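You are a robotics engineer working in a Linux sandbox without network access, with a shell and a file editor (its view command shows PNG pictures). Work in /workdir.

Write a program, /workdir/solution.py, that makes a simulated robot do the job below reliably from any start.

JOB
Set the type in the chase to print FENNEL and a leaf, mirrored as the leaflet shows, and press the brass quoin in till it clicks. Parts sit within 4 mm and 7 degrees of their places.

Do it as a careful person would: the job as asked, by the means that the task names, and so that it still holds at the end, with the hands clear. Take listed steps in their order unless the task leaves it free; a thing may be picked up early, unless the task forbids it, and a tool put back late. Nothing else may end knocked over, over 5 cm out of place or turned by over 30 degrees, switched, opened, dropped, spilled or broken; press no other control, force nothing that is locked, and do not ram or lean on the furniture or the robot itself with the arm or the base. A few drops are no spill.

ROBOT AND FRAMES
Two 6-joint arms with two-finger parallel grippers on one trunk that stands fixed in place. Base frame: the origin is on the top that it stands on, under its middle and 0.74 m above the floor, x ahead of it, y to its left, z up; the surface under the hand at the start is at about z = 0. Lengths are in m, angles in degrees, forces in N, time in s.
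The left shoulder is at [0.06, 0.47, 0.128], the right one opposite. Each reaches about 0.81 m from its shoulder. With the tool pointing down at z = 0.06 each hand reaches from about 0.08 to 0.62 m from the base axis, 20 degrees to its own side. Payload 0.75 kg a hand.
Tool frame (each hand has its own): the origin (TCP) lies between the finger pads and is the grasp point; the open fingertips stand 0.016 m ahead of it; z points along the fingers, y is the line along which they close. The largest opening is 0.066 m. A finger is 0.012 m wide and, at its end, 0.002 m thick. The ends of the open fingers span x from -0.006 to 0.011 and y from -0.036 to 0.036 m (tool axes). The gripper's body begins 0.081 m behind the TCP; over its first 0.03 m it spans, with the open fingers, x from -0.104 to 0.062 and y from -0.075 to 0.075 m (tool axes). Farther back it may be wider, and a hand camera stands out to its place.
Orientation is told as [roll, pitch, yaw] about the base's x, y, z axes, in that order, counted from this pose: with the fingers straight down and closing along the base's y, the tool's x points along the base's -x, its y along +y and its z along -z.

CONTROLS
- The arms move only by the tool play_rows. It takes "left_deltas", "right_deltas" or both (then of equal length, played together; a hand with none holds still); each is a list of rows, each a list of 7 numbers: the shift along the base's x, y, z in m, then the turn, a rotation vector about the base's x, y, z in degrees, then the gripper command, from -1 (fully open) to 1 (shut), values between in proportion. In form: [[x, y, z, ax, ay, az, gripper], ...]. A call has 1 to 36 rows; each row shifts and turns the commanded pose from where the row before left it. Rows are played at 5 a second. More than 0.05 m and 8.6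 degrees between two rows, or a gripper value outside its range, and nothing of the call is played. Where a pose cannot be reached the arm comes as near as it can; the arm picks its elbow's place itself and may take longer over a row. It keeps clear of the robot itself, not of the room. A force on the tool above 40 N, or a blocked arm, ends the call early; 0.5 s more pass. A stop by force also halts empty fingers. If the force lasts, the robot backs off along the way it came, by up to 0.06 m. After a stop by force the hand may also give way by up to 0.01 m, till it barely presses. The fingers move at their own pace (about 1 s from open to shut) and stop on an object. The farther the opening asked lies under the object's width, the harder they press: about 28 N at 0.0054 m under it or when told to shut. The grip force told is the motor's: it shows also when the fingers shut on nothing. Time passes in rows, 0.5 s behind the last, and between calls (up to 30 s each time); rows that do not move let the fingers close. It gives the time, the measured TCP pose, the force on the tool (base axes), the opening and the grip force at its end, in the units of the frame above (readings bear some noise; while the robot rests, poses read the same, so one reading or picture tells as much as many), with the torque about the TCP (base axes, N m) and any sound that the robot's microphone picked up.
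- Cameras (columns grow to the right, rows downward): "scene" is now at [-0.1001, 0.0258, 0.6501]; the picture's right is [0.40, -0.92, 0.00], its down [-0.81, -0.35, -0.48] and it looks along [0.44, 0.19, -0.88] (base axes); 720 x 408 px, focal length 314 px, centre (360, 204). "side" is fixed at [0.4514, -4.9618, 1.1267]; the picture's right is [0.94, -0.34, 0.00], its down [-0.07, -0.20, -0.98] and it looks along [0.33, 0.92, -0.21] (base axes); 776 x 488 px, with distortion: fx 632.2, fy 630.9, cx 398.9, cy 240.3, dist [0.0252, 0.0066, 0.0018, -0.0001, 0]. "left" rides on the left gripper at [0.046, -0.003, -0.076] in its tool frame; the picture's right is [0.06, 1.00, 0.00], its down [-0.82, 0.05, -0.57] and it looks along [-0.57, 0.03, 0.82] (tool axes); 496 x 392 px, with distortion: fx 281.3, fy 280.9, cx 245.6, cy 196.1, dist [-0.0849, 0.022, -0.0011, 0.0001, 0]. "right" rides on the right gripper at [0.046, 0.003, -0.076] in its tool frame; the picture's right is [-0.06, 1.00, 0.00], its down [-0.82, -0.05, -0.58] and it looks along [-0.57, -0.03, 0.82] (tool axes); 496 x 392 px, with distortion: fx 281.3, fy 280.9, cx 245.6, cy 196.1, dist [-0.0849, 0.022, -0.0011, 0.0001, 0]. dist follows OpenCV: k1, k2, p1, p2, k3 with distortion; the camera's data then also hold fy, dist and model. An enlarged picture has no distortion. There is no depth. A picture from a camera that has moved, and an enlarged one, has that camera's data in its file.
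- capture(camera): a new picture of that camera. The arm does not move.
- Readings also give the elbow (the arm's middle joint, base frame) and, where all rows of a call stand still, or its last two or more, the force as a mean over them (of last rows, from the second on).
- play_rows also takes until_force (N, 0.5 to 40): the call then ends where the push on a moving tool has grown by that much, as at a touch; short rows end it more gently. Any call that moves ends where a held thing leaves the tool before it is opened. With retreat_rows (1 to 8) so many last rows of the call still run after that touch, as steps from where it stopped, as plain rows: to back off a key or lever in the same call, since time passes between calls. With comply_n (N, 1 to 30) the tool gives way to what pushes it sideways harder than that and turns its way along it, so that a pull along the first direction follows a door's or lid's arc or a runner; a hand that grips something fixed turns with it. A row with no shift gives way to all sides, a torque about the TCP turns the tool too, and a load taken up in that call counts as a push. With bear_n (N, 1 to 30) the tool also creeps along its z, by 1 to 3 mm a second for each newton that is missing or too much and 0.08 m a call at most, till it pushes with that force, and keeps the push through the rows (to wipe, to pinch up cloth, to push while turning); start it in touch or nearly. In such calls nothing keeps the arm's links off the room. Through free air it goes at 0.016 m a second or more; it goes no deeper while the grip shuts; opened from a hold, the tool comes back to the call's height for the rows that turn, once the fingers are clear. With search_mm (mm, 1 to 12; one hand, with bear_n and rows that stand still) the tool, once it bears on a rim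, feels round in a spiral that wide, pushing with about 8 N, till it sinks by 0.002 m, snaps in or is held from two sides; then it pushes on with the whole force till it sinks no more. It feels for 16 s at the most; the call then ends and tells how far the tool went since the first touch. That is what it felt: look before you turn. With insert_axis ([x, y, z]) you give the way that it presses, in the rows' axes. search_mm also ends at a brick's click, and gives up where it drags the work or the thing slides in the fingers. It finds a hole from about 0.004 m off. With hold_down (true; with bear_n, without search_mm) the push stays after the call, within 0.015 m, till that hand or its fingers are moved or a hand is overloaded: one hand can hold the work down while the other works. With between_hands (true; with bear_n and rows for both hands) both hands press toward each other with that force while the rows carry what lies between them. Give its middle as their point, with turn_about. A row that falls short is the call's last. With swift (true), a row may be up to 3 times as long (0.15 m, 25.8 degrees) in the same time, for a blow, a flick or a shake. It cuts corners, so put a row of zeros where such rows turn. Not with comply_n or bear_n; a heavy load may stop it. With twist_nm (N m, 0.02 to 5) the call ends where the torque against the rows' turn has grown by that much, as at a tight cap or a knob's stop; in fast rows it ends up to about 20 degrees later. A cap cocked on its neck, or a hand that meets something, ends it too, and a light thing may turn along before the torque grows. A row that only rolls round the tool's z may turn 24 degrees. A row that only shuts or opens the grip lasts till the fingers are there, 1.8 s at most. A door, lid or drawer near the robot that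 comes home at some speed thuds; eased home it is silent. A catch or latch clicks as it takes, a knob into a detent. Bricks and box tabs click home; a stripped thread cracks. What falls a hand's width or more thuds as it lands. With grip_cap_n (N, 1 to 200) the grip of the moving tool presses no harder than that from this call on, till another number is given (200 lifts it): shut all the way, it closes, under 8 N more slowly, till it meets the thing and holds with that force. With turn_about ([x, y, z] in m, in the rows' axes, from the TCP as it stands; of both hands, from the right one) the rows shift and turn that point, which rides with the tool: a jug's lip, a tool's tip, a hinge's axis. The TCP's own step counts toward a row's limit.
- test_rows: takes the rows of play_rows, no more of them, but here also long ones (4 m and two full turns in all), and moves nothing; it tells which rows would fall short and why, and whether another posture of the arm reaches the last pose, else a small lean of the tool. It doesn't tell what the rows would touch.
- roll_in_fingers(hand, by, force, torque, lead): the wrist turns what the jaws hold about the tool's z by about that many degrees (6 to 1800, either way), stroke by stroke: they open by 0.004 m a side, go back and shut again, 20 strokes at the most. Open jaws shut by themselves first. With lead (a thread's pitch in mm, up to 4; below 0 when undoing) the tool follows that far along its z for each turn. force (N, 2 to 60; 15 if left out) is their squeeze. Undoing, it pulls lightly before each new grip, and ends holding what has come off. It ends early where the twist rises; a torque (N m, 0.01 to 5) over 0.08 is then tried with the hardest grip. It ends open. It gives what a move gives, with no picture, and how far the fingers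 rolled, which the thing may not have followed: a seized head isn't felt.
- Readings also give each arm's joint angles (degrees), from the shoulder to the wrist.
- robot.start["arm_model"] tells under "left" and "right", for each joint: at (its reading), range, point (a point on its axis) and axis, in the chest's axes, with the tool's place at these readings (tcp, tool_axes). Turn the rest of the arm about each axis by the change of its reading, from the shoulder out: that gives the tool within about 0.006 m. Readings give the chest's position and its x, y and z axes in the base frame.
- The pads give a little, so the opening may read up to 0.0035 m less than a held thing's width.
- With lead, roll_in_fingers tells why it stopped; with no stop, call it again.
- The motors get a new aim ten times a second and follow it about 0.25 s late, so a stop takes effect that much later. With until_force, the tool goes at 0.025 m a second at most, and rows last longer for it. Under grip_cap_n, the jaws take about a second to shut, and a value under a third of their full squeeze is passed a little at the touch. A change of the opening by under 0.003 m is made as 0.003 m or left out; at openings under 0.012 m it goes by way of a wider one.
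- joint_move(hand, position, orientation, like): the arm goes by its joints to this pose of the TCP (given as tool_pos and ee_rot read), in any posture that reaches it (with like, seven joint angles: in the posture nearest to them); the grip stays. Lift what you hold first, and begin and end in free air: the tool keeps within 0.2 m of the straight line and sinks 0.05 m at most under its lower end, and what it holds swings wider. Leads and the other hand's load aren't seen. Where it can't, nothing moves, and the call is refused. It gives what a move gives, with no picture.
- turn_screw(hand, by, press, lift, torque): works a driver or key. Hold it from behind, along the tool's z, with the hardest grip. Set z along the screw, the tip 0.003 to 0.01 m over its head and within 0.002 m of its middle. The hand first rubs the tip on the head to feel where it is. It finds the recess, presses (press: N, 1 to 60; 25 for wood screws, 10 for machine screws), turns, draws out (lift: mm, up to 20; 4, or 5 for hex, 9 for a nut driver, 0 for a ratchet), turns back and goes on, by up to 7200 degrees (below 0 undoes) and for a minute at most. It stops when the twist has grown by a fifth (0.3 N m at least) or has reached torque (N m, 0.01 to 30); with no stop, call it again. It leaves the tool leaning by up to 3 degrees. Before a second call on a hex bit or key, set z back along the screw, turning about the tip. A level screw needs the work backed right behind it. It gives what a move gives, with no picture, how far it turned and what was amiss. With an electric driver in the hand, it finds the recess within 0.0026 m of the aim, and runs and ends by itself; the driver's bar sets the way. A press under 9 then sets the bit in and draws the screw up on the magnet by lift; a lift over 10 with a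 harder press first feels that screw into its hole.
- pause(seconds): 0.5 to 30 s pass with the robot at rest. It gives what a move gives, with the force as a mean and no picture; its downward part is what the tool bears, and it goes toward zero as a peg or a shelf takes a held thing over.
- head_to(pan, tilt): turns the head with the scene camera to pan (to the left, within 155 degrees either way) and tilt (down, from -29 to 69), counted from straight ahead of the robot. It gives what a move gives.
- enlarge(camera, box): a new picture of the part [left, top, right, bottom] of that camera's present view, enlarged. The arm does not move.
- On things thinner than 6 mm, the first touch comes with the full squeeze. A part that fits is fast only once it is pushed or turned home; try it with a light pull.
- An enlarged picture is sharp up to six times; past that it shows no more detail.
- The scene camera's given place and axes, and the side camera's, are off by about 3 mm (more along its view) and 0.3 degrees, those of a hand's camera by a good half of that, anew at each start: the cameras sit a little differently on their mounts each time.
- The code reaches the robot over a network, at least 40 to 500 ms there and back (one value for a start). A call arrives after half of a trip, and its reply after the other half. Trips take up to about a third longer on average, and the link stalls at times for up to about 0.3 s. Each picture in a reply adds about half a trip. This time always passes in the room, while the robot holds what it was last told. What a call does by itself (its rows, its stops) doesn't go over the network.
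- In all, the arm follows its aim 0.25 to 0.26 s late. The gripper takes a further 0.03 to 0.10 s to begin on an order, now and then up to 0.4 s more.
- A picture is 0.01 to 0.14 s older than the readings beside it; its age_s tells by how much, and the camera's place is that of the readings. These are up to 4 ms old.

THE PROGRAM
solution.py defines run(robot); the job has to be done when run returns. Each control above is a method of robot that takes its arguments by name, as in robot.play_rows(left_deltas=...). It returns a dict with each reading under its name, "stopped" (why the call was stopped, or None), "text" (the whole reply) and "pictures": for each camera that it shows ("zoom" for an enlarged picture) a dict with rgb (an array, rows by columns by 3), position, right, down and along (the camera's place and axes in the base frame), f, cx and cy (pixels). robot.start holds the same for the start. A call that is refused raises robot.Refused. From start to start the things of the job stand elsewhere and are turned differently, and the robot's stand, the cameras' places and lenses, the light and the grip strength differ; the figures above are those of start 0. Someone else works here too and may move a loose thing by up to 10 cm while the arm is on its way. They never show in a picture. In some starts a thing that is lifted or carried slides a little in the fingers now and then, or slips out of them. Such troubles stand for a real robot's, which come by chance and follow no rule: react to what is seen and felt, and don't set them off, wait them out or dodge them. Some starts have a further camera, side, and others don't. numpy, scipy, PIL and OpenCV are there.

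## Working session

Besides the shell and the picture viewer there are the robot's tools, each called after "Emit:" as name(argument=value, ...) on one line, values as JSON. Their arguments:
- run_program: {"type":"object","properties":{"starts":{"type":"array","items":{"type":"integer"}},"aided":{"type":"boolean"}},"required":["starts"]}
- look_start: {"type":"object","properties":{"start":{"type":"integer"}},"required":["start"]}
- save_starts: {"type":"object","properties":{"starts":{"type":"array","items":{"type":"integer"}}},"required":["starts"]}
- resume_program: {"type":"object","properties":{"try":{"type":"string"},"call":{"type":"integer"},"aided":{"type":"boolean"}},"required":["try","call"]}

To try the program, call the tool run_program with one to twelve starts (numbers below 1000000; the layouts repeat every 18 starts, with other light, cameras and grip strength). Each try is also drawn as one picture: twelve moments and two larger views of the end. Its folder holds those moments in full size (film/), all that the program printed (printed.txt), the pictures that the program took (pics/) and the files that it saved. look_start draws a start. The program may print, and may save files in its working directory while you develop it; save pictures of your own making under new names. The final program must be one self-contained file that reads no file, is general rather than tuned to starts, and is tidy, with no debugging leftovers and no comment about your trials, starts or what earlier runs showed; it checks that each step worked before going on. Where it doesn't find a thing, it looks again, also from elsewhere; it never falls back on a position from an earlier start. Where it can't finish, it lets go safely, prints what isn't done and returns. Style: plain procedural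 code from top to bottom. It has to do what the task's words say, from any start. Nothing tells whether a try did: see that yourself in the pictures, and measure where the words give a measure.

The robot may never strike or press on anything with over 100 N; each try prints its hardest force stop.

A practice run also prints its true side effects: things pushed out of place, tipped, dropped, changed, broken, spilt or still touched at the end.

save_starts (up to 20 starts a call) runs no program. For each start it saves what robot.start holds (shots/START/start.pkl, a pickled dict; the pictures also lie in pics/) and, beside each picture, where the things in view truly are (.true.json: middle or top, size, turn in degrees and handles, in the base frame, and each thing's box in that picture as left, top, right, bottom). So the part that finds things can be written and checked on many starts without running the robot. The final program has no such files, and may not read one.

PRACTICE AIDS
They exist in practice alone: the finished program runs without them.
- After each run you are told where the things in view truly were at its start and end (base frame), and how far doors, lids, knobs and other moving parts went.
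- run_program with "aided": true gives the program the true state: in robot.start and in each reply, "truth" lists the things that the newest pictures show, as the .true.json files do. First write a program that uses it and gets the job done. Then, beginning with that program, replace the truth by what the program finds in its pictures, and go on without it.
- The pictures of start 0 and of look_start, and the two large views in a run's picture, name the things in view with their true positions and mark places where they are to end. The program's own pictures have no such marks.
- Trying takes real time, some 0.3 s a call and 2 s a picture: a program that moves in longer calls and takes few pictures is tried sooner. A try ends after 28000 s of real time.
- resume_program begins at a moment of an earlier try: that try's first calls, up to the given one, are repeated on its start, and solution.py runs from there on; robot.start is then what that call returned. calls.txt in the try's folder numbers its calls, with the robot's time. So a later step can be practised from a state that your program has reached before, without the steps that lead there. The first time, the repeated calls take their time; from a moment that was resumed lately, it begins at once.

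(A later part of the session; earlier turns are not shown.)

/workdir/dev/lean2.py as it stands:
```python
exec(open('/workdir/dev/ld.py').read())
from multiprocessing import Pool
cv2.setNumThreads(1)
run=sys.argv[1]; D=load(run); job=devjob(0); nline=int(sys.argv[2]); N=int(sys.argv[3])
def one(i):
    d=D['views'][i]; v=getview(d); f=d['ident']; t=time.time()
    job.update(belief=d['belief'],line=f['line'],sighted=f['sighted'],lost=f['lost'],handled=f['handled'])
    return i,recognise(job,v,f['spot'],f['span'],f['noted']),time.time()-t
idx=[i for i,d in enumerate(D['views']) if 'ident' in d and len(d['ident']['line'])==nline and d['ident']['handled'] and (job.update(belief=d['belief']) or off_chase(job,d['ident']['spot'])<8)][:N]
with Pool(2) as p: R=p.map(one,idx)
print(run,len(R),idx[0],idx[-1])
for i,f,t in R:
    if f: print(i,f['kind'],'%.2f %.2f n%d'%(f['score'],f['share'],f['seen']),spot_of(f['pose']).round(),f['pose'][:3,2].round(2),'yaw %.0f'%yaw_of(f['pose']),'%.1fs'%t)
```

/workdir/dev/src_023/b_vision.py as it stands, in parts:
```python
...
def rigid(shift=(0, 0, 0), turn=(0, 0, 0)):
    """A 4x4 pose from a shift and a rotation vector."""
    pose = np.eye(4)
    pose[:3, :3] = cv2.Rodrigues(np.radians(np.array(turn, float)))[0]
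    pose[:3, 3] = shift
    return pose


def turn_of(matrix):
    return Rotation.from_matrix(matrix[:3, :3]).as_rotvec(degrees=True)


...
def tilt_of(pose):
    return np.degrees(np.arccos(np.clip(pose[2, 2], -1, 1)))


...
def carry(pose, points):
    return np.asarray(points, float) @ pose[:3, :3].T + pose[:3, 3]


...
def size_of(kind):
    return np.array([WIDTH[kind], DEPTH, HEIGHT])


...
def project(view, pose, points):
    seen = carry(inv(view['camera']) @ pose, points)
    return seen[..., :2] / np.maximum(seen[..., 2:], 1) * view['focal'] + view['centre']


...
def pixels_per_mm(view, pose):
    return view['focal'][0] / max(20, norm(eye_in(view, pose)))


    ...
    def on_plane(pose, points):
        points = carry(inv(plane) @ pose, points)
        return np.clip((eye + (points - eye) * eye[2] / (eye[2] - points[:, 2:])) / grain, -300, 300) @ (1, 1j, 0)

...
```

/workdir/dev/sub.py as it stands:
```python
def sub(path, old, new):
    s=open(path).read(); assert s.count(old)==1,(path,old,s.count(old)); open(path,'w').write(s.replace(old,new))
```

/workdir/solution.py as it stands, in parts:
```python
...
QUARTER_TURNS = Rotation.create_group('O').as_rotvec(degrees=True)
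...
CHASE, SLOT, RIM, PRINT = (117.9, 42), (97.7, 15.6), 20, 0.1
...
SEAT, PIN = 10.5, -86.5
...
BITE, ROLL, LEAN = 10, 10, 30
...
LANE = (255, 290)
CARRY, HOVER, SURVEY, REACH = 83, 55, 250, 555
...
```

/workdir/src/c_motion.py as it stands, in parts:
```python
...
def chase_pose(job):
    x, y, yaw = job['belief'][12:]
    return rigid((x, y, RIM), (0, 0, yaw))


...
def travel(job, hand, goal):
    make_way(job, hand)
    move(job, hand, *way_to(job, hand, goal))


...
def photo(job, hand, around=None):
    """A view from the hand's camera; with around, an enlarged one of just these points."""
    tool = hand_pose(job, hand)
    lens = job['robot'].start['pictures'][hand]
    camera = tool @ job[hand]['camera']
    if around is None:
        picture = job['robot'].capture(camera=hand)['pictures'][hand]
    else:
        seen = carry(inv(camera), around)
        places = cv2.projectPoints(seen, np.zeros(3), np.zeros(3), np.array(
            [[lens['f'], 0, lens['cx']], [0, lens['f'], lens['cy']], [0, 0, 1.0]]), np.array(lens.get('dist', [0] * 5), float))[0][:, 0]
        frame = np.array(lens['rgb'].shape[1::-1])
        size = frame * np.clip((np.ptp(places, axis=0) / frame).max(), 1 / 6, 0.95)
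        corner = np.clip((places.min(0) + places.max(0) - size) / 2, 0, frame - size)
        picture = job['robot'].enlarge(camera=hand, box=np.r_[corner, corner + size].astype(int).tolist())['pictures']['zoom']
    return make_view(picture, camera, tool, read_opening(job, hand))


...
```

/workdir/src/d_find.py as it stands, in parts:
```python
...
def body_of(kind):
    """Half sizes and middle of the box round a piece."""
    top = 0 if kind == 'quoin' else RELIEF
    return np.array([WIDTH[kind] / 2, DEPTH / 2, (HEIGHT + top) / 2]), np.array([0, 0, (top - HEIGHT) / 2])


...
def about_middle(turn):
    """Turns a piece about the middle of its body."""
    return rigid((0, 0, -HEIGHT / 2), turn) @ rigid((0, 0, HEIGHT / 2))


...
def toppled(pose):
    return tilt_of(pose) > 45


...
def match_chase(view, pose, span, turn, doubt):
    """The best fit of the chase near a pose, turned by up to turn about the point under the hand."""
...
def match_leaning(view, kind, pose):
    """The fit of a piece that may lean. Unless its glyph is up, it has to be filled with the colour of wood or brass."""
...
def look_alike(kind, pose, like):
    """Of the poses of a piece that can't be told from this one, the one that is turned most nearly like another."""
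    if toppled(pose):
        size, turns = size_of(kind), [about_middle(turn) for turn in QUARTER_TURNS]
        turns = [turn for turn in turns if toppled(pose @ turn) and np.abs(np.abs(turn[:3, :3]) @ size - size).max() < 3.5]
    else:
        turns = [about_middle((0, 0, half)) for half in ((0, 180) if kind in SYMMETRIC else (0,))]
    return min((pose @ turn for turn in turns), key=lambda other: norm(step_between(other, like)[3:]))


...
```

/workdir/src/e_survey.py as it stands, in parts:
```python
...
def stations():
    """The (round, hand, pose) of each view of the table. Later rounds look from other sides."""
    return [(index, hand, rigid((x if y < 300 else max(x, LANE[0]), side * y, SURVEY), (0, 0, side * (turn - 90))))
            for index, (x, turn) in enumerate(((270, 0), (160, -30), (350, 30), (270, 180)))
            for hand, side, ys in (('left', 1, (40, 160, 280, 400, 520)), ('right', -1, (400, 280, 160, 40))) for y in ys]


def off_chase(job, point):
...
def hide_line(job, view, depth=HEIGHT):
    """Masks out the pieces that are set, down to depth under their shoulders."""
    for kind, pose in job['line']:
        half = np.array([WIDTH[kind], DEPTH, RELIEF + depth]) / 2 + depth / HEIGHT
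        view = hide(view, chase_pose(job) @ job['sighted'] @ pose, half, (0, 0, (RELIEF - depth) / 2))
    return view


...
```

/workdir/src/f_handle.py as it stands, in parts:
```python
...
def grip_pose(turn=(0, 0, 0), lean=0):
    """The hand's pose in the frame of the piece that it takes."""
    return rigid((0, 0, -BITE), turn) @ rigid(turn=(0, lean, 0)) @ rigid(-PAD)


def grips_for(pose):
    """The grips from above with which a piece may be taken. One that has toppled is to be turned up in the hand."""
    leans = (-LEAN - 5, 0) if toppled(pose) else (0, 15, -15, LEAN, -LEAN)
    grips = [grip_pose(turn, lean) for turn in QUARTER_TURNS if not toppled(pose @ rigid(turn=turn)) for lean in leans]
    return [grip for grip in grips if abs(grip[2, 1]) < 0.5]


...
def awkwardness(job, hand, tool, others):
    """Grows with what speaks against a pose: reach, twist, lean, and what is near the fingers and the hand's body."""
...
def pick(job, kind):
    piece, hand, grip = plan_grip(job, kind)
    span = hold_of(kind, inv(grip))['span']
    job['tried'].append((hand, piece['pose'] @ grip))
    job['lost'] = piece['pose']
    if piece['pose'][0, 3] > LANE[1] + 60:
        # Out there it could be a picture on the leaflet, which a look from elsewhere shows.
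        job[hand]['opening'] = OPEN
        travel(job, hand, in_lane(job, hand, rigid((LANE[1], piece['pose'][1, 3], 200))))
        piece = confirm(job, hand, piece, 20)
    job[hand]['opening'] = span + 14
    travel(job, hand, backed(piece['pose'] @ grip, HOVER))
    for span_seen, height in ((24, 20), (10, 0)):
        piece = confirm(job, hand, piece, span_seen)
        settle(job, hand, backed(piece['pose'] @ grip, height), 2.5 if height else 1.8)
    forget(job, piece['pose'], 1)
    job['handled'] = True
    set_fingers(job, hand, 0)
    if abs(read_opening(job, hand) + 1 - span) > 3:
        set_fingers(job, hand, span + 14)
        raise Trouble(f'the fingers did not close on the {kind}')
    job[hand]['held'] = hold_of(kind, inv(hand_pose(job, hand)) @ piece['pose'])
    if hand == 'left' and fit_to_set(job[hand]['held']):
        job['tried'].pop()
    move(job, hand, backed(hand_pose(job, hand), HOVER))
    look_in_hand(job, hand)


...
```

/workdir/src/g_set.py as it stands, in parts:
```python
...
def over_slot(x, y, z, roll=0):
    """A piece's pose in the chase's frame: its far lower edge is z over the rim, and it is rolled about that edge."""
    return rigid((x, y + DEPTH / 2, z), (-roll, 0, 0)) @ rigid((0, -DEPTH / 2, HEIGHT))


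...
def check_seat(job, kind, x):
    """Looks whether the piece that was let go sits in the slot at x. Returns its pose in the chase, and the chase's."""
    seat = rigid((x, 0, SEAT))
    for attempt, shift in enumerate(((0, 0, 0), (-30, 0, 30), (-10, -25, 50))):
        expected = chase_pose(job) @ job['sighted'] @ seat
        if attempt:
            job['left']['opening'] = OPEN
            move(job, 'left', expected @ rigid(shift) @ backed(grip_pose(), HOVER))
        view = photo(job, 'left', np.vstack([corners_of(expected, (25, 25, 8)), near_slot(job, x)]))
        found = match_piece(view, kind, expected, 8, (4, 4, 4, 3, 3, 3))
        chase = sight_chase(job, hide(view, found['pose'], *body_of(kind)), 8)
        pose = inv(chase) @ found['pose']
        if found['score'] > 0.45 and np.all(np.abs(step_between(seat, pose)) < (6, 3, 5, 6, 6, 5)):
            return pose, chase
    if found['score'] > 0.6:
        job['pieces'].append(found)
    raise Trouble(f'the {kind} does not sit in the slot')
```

View /tmp/a.png

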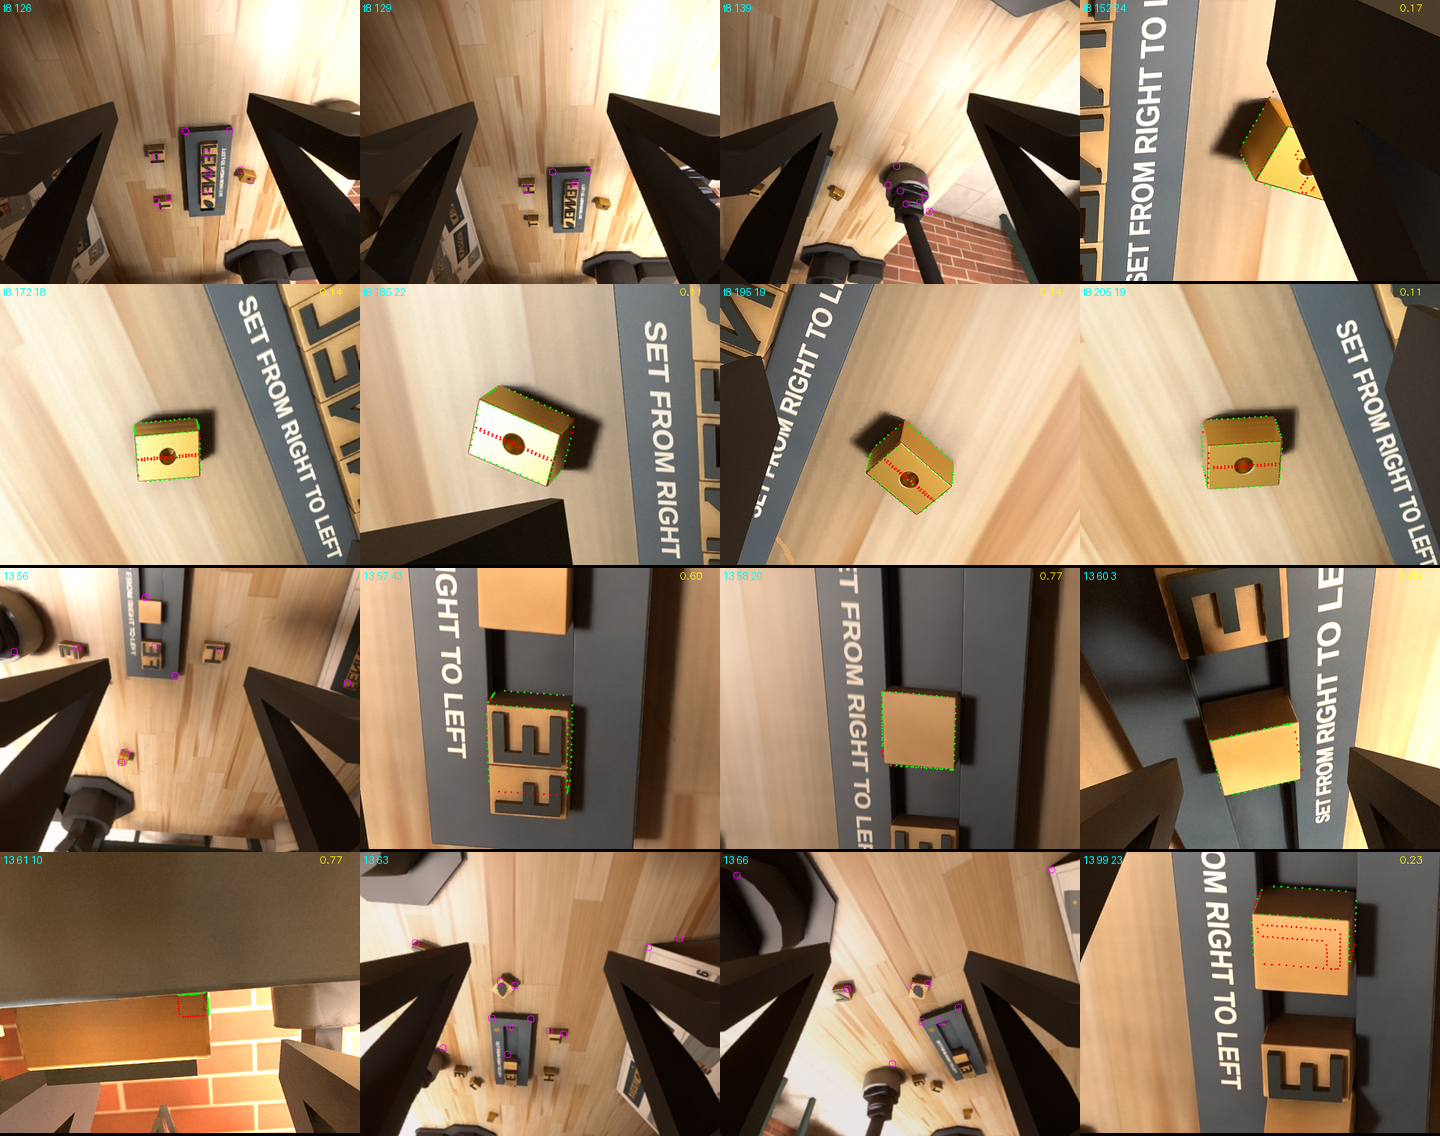

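```bash
cd /workdir && grep -B32 'DROPPED quoin' runs/026_start8/printed.txt | grep -v 'push\|sight_chase' | cut -c1-150
```

```text
  [296] look_in_hand left v104 0.85 [ -9.    0.2  -7.5  11.2 -10.  -88.9]
  [296] pick L 
DROPPED L [86. -2. 68. -1. -0. 27.]
   v106 ident L 0.85 1.00 [222.8  15.8  55.2] yaw -145 off 19 n41
  [307] look_again L 
  [309] plan_grip L left grip yaw 0 tilt 0, hand yaw -145 tilt 1 at (array([223.,  16.,  55.]), array([0., 0., 1.]))
   v112 ident L 0.82 1.00 [224.5  14.7  52.9] yaw -145 off 2 n42
   v113 ident L 0.78 1.00 [224.1  15.5  53.8] yaw -145 off 1 n42
  [320] look_in_hand left v114 0.86 [-4.   0.1 -6.9  0.7 -0.3  0.4]
  [320] pick L 
  [323] look_in_hand left v115 0.77 [-4.5  0.1 -6.1  0.6 -1.1  0.3]
  [333] check_seat L v116 0.83 [-31.4  -0.   11.4  -0.5   0.   -0.3] want -30.2
  [334] plan_grip leaf left grip yaw 0 tilt 0, hand yaw -69 tilt 0 at (array([131., 351.,  21.]), array([0., 0., 1.]))
   v117 ident leaf 0.91 1.00 [131.8 352.7  18.1] yaw -68 off 1 n1
   v118 ident leaf 0.88 1.00 [131.5 352.6  19.1] yaw -68 off 1 n1
  [343] look_in_hand left v119 0.78 [-3.1  0.2 -5.   0.9  0.1  0.1]
  [343] pick leaf 
  [346] look_in_hand left v120 0.78 [-3.1  0.3 -5.1  0.4 -0.3 -0.4]
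  [355] check_seat leaf v121 0.82 [-57.3  -0.6  12.8  -1.1  -0.1  -0.7] want -55.6
  [356] plan_grip quoin left grip yaw 0 tilt 0, hand yaw 83 tilt 0 at (array([311., -34.,  17.]), array([0., 0., 1.]))
   v122 ident quoin 0.83 1.00 [309.4 -33.5  18.2] yaw 82 off 2 n1
   v123 ident quoin 0.89 1.00 [309.3 -33.   18.4] yaw 82 off 0 n1
  [365] look_in_hand left v124 0.90 [-2.5  0.1 -6.9  0.1  0.8  0.2]
  [365] pick quoin 
DROPPED quoin [ -2. -12.  78.  -2.   3.  41.]
```

```bash
cd /workdir && rm -f runs/02[1-6]_start*/data.pkl.bak; cat > /tmp/e.py <<'EOF'
exec(open('dev/sub.py').read())
sub('src/f_handle.py', """    job['lost'] = piece['pose']
    if piece""", """    if not job['handled']:
        job['lost'] = piece['pose']
    if piece""")
sub('src/f_handle.py', "    job['handled'] = True\n", "    job.update(handled=True, lost=piece['pose'])\n")
sub('src/f_handle.py', "    return [grip for grip in grips if abs(grip[2, 1]) < 0.5]", "    return [grip for grip in grips if abs(grip[2, 1]) < 0.5 and tilt_of(pose @ grip) < 50]")
EOF
python3 /tmp/e.py; awk 'length>120 {print FILENAME":"FNR": "length": "$0}' src/*.py
```

```text
src/b_vision.py:198: 127:     offset = steps[best] + (steps[1] - steps[0]) * np.clip((after - before) / (4 * top - 2 * before - 2 * after + 1e-6), -1, 1)
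src/b_vision.py:224: 123:             step = -np.linalg.solve(certainty, slope.T @ (weight * miss) + stiffness @ np.r_[drift[:3, 3], turn_of(drift)])
src/b_vision.py:227: 134:     return dict(pose=pose, score=agree.sum() / max(1, visible.sum()), seen=visible.sum(), share=visible.mean(), spread=inv(certainty))
src/b_vision.py:248: 121:     laid = [(on_plane(pose, model[:, :3]), on_plane(pose, model[:, :3] + 0.1 * model[:, 3:6])) for pose, model in trials]
src/c_motion.py:29: 125:         camera[:3, :3] = Rotation.from_matrix(np.transpose([picture[key] for key in ('right', 'down', 'along')])).as_matrix()
src/c_motion.py:257: 136:             [[lens['f'], 0, lens['cx']], [0, lens['f'], lens['cy']], [0, 0, 1.0]]), np.array(lens.get('dist', [0] * 5), float))[0][:, 0]
src/c_motion.py:261: 126:         picture = job['robot'].enlarge(camera=hand, box=np.r_[corner, corner + size].astype(int).tolist())['pictures']['zoom']
src/d_find.py:95: 130:     poses = [rigid(spot, (0, 0, yaw)) @ about_middle(slant) @ about_middle(turn) for yaw in range(0, 180, 10) for slant in slants]
src/d_find.py:111: 121:     """The fit of a piece that may lean. Unless its glyph is up, it has to be filled with the colour of wood or brass."""
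src/d_find.py:123: 123:         turns = [turn for turn in turns if toppled(pose @ turn) and np.abs(np.abs(turn[:3, :3]) @ size - size).max() < 3.5]
src/e_survey.py:9: 122:             for hand, side, ys in (('left', 1, (40, 160, 280, 400, 520)), ('right', -1, (400, 280, 160, 40))) for y in ys]
src/e_survey.py:23: 138:     for place in (rigid((LANE[1], job[hand]['points'][0, 1] * share, 150), (0, 0, yaw)) for share, yaw in ((1, 0), (0.7, 0), (0.7, 180))):
src/e_survey.py:79: 128:     apart = [norm(project(view, chase_pose(job) @ seat, (0, 0, 0)) - project(view, pose, (0, 0, 0))) for _, seat in job['line']]
src/e_survey.py:80: 126:     return min(apart, default=np.inf) < 11 * pixels_per_mm(view, pose) and tilt_of(pose) < 15 and pose[2, 3] < RIM + SEAT + 14
src/e_survey.py:104: 121:     found = max((match_leaning(view, kind, pose) for pose in guesses + [noted] if pose is not None), key=edges_explained)
src/e_survey.py:174: 122:         return 40 * index + (0 if job['lost'] is None else norm((inv(station) @ job['lost'])[:2, 3] * (1, 0.4) - (50, 0)))
src/f_handle.py:36: 125:     boxes = [(chase_pose(job), (*CHASE, RIM), (0, 0, -RIM))] + [(other['pose'], *body_of(other['kind'])) for other in others]
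src/f_handle.py:60: 125:             cost = awkwardness(job, hand, tool, others) - 45 * at_once - 50 * piece['score'] + 3 * max(0, tilt_of(grip) - 55)
src/f_handle.py:159: 133:                 cost = sum(awkwardness(job, side, place @ way, job['pieces']) for side, way in (('left', grip_pose()), (hand, grip)))
src/g_set.py:22: 121:     found = match_chase(hide_line(job, view), chase_pose(job) @ job['sighted'], span, 1.5, (span / 3, 3, 2, 0.7, 0.7, 1))
src/g_set.py:76: 131:     pose = push(job, chase, over_slot(x, -4, -4.5, ROLL), over_slot(x, 5, -5, ROLL), over_slot(x, 5, -7), over_slot(x, 3, low - 3))
src/g_set.py:90: 127:     pose = push(job, chase, over_slot(PIN + 6, -5, 3, ROLL), over_slot(PIN + 5, -4, -4, ROLL), over_slot(PIN + 4, 5, -5, ROLL),
```

```bash
cd /workdir && cat > /tmp/e.py <<'EOF'
exec(open('dev/sub.py').read())
sub('src/b_vision.py', """    offset = steps[best] + (steps[1] - steps[0]) * np.clip((after - before) / (4 * top - 2 * before - 2 * after + 1e-6), -1, 1)
""", """    between = np.clip((after - before) / (4 * top - 2 * before - 2 * after + 1e-6), -1, 1)
    offset = steps[best] + (steps[1] - steps[0]) * between
""")
sub('src/b_vision.py', """            step = -np.linalg.solve(certainty, slope.T @ (weight * miss) + stiffness @ np.r_[drift[:3, 3], turn_of(drift)])
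""", """            pull = slope.T @ (weight * miss) + stiffness @ np.r_[drift[:3, 3], turn_of(drift)]
            step = -np.linalg.solve(certainty, pull)
""")
sub('src/b_vision.py', """    return dict(pose=pose, score=agree.sum() / max(1, visible.sum()), seen=visible.sum(), share=visible.mean(), spread=inv(certainty))
""", """    return dict(pose=pose, spread=inv(certainty), seen=visible.sum(), share=visible.mean(),
                score=agree.sum() / max(1, visible.sum()))
""")
sub('src/b_vision.py', """    laid = [(on_plane(pose, model[:, :3]), on_plane(pose, model[:, :3] + 0.1 * model[:, 3:6])) for pose, model in trials]
""", """    laid = [(on_plane(pose, model[:, :3]), on_plane(pose, model[:, :3] + 0.1 * model[:, 3:6]))
            for pose, model in trials]
""")
sub('src/c_motion.py', """        camera[:3, :3] = Rotation.from_matrix(np.transpose([picture[key] for key in ('right', 'down', 'along')])).as_matrix()
""", """        axes = np.transpose([picture[key] for key in ('right', 'down', 'along')])
        camera[:3, :3] = Rotation.from_matrix(axes).as_matrix()
""")
sub('src/c_motion.py', """        seen = carry(inv(camera), around)
        places = cv2.projectPoints(seen, np.zeros(3), np.zeros(3), np.array(
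            [[lens['f'], 0, lens['cx']], [0, lens['f'], lens['cy']], [0, 0, 1.0]]), np.array(lens.get('dist', [0] * 5), float))[0][:, 0]
""", """        matrix = np.array([[lens['f'], 0, lens['cx']], [0, lens['f'], lens['cy']], [0, 0, 1.0]])
        distortion = np.array(lens.get('dist', [0] * 5), float)
        places = cv2.projectPoints(carry(inv(camera), around), np.zeros(3), np.zeros(3), matrix, distortion)[0][:, 0]
""")
sub('src/c_motion.py', """        picture = job['robot'].enlarge(camera=hand, box=np.r_[corner, corner + size].astype(int).tolist())['pictures']['zoom']
""", """        box = np.r_[corner, corner + size].astype(int).tolist()
        picture = job['robot'].enlarge(camera=hand, box=box)['pictures']['zoom']
""")
sub('src/d_find.py', """    poses = [rigid(spot, (0, 0, yaw)) @ about_middle(slant) @ about_middle(turn) for yaw in range(0, 180, 10) for slant in slants]
""", """    poses = [rigid(spot, (0, 0, yaw)) @ about_middle(slant) @ about_middle(turn)
             for yaw, slant in product(range(0, 180, 10), slants)]
""")
sub('src/d_find.py', '''"""The fit of a piece that may lean. Unless its glyph is up, it has to be filled with the colour of wood or brass."""''',
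    '''"""The fit of a piece that may lean. Unless a glyph is up, it has to have the colour of wood or brass all over."""''')
sub('src/d_find.py', """        size, turns = size_of(kind), [about_middle(turn) for turn in QUARTER_TURNS]
        turns = [turn for turn in turns if toppled(pose @ turn) and np.abs(np.abs(turn[:3, :3]) @ size - size).max() < 3.5]
""", """        turns = [turn for turn in map(about_middle, QUARTER_TURNS) if toppled(pose @ turn)
                 and np.abs(np.abs(turn[:3, :3]) @ size_of(kind) - size_of(kind)).max() < 3.5]
""")
sub('src/e_survey.py', """    return [(index, hand, rigid((x if y < 300 else max(x, LANE[0]), side * y, SURVEY), (0, 0, side * (turn - 90))))
            for index, (x, turn) in enumerate(((270, 0), (160, -30), (350, 30), (270, 180)))
            for hand, side, ys in (('left', 1, (40, 160, 280, 400, 520)), ('right', -1, (400, 280, 160, 40))) for y in ys]
""", """    return [(index, hand, rigid((x if y < 300 else max(x, LANE[0]), side * y, SURVEY), (0, 0, side * (turn - 90))))
            for index, (x, turn) in enumerate(((270, 0), (160, -30), (350, 30), (270, 180)))
            for hand, side, ys in (('left', 1, (40, 160, 280, 400, 520)), ('right', -1, (400, 280, 160, 40)))
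            for y in ys]
""")
sub('src/e_survey.py', """    for place in (rigid((LANE[1], job[hand]['points'][0, 1] * share, 150), (0, 0, yaw)) for share, yaw in ((1, 0), (0.7, 0), (0.7, 180))):
        travel(job, hand, place)
""", """    for share, yaw in ((1, 0), (0.7, 0), (0.7, 180)):
        travel(job, hand, rigid((LANE[1], job[hand]['points'][0, 1] * share, 150), (0, 0, yaw)))
""")
sub('src/e_survey.py', """    apart = [norm(project(view, chase_pose(job) @ seat, (0, 0, 0)) - project(view, pose, (0, 0, 0))) for _, seat in job['line']]
    return min(apart, default=np.inf) < 11 * pixels_per_mm(view, pose) and tilt_of(pose) < 15 and pose[2, 3] < RIM + SEAT + 14
""", """    if tilt_of(pose) > 15 or pose[2, 3] > RIM + SEAT + 14:
        return False
    seats = [project(view, chase_pose(job) @ seat, (0, 0, 0)) for _, seat in job['line']]
    return any(norm(seat - project(view, pose, (0, 0, 0))) < 11 * pixels_per_mm(view, pose) for seat in seats)
""")
sub('src/e_survey.py', """    found = max((match_leaning(view, kind, pose) for pose in guesses + [noted] if pose is not None), key=edges_explained)
""", """    fits = [match_leaning(view, kind, pose) for pose in guesses + [noted] if pose is not None]
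    found = max(fits, key=edges_explained)
""")
sub('src/e_survey.py', """        return 40 * index + (0 if job['lost'] is None else norm((inv(station) @ job['lost'])[:2, 3] * (1, 0.4) - (50, 0)))
""", """        if job['lost'] is None:
            return index
        return 40 * index + norm((inv(station) @ job['lost'])[:2, 3] * (1, 0.4) - (50, 0))
""")
sub('src/f_handle.py', """    boxes = [(chase_pose(job), (*CHASE, RIM), (0, 0, -RIM))] + [(other['pose'], *body_of(other['kind'])) for other in others]
""", """    boxes = [(other['pose'], *body_of(other['kind'])) for other in others]
    boxes.append((chase_pose(job), (*CHASE, RIM), (0, 0, -RIM)))
""")
sub('src/f_handle.py', """            cost = awkwardness(job, hand, tool, others) - 45 * at_once - 50 * piece['score'] + 3 * max(0, tilt_of(grip) - 55)
""", """            cost = awkwardness(job, hand, tool, others) + 3 * max(0, tilt_of(grip) - 55)
            cost -= 45 * at_once + 50 * piece['score']
""")
sub('src/f_handle.py', """                cost = sum(awkwardness(job, side, place @ way, job['pieces']) for side, way in (('left', grip_pose()), (hand, grip)))
""", """                cost = (awkwardness(job, hand, place @ grip, job['pieces'])
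                        + awkwardness(job, 'left', place @ grip_pose(), job['pieces']))
""")
sub('src/g_set.py', """    found = match_chase(hide_line(job, view), chase_pose(job) @ job['sighted'], span, 1.5, (span / 3, 3, 2, 0.7, 0.7, 1))
""", """    expected = chase_pose(job) @ job['sighted']
    found = match_chase(hide_line(job, view), expected, span, 1.5, (span / 3, 3, 2, 0.7, 0.7, 1))
""")
sub('src/g_set.py', """over_slot(x, 5, -5, ROLL), over_slot(x, 5, -7), over_slot(x, 3, low - 3))""", """over_slot(x, 5, -5, ROLL),
                over_slot(x, 5, -7), over_slot(x, 3, low - 3))""")
sub('src/g_set.py', """over_slot(PIN + 5, -4, -4, ROLL), over_slot(PIN + 4, 5, -5, ROLL),
                over_slot(PIN + 3, 4, -7), over_slot(PIN - 5, 1, low + 0.5)""", """over_slot(PIN + 5, -4, -4, ROLL),
                over_slot(PIN + 4, 5, -5, ROLL), over_slot(PIN + 3, 4, -7),
                over_slot(PIN - 5, 1, low + 0.5)""")
EOF
python3 /tmp/e.py; awk 'length>120 {print FILENAME":"FNR": "length}' src/*.py; cat src/[a-y]_*.py > solution.py; python3 -m py_compile solution.py; python3 dev/names.py solution.py; grep -n -B1 -A3 '^$' solution.py | awk 'BEGIN{c=0} /^[0-9]+-$|^[0-9]+:$/{c++; if(c>2) print "blank run at",$0; next} {c=0}'; wc solution.py; OMP_NUM_THREADS=1 OPENBLAS_NUM_THREADS=1 python3 dev/lean2.py 025_start5 5 8
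```

```text
undefined []
unused []
blank run at 74:
 1321  8264 61920 solution.py
025_start5 8 122 130
123 L 0.96 1.00 n113 [287.  58.  56.] [-0.   -0.01  1.  ] yaw -59 3.6s
124 L 0.96 1.00 n113 [287.  57.  56.] [-0.   -0.01  1.  ] yaw -59 3.5s
128 L 0.90 1.00 n113 [288.  61.  54.] [-0.01 -0.01  1.  ] yaw -59 3.4s
130 L 0.91 1.00 n113 [288.  63.  53.] [-0.01 -0.01  1.  ] yaw -59 3.5s
```

```bash
cd /workdir && python3 - <<'EOF'
s=open('src/a_head.py').read().rstrip('\n')+'\n'; open('src/a_head.py','w').write(s)
EOF
cat src/[a-y]_*.py > solution.py; python3 -m py_compile solution.py; sed -n 66,80p solution.py; grep -n 'pickle\|open(\|_LOG\|truth' solution.py; cp solution.py dev/final_027.py
```

```text
# How many steps may be spent on one piece, and how many setbacks: a stop by force is one, a vain search three.
PATIENCE, SETBACKS = 30, 6


class Trouble(Exception):
    """A step did not work."""


# ---------------------------------------------------------------- poses

def rigid(shift=(0, 0, 0), turn=(0, 0, 0)):
    """A 4x4 pose from a shift and a rotation vector."""
    pose = np.eye(4)
    pose[:3, :3] = cv2.Rodrigues(np.radians(np.array(turn, float)))[0]
    pose[:3, 3] = shift
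```

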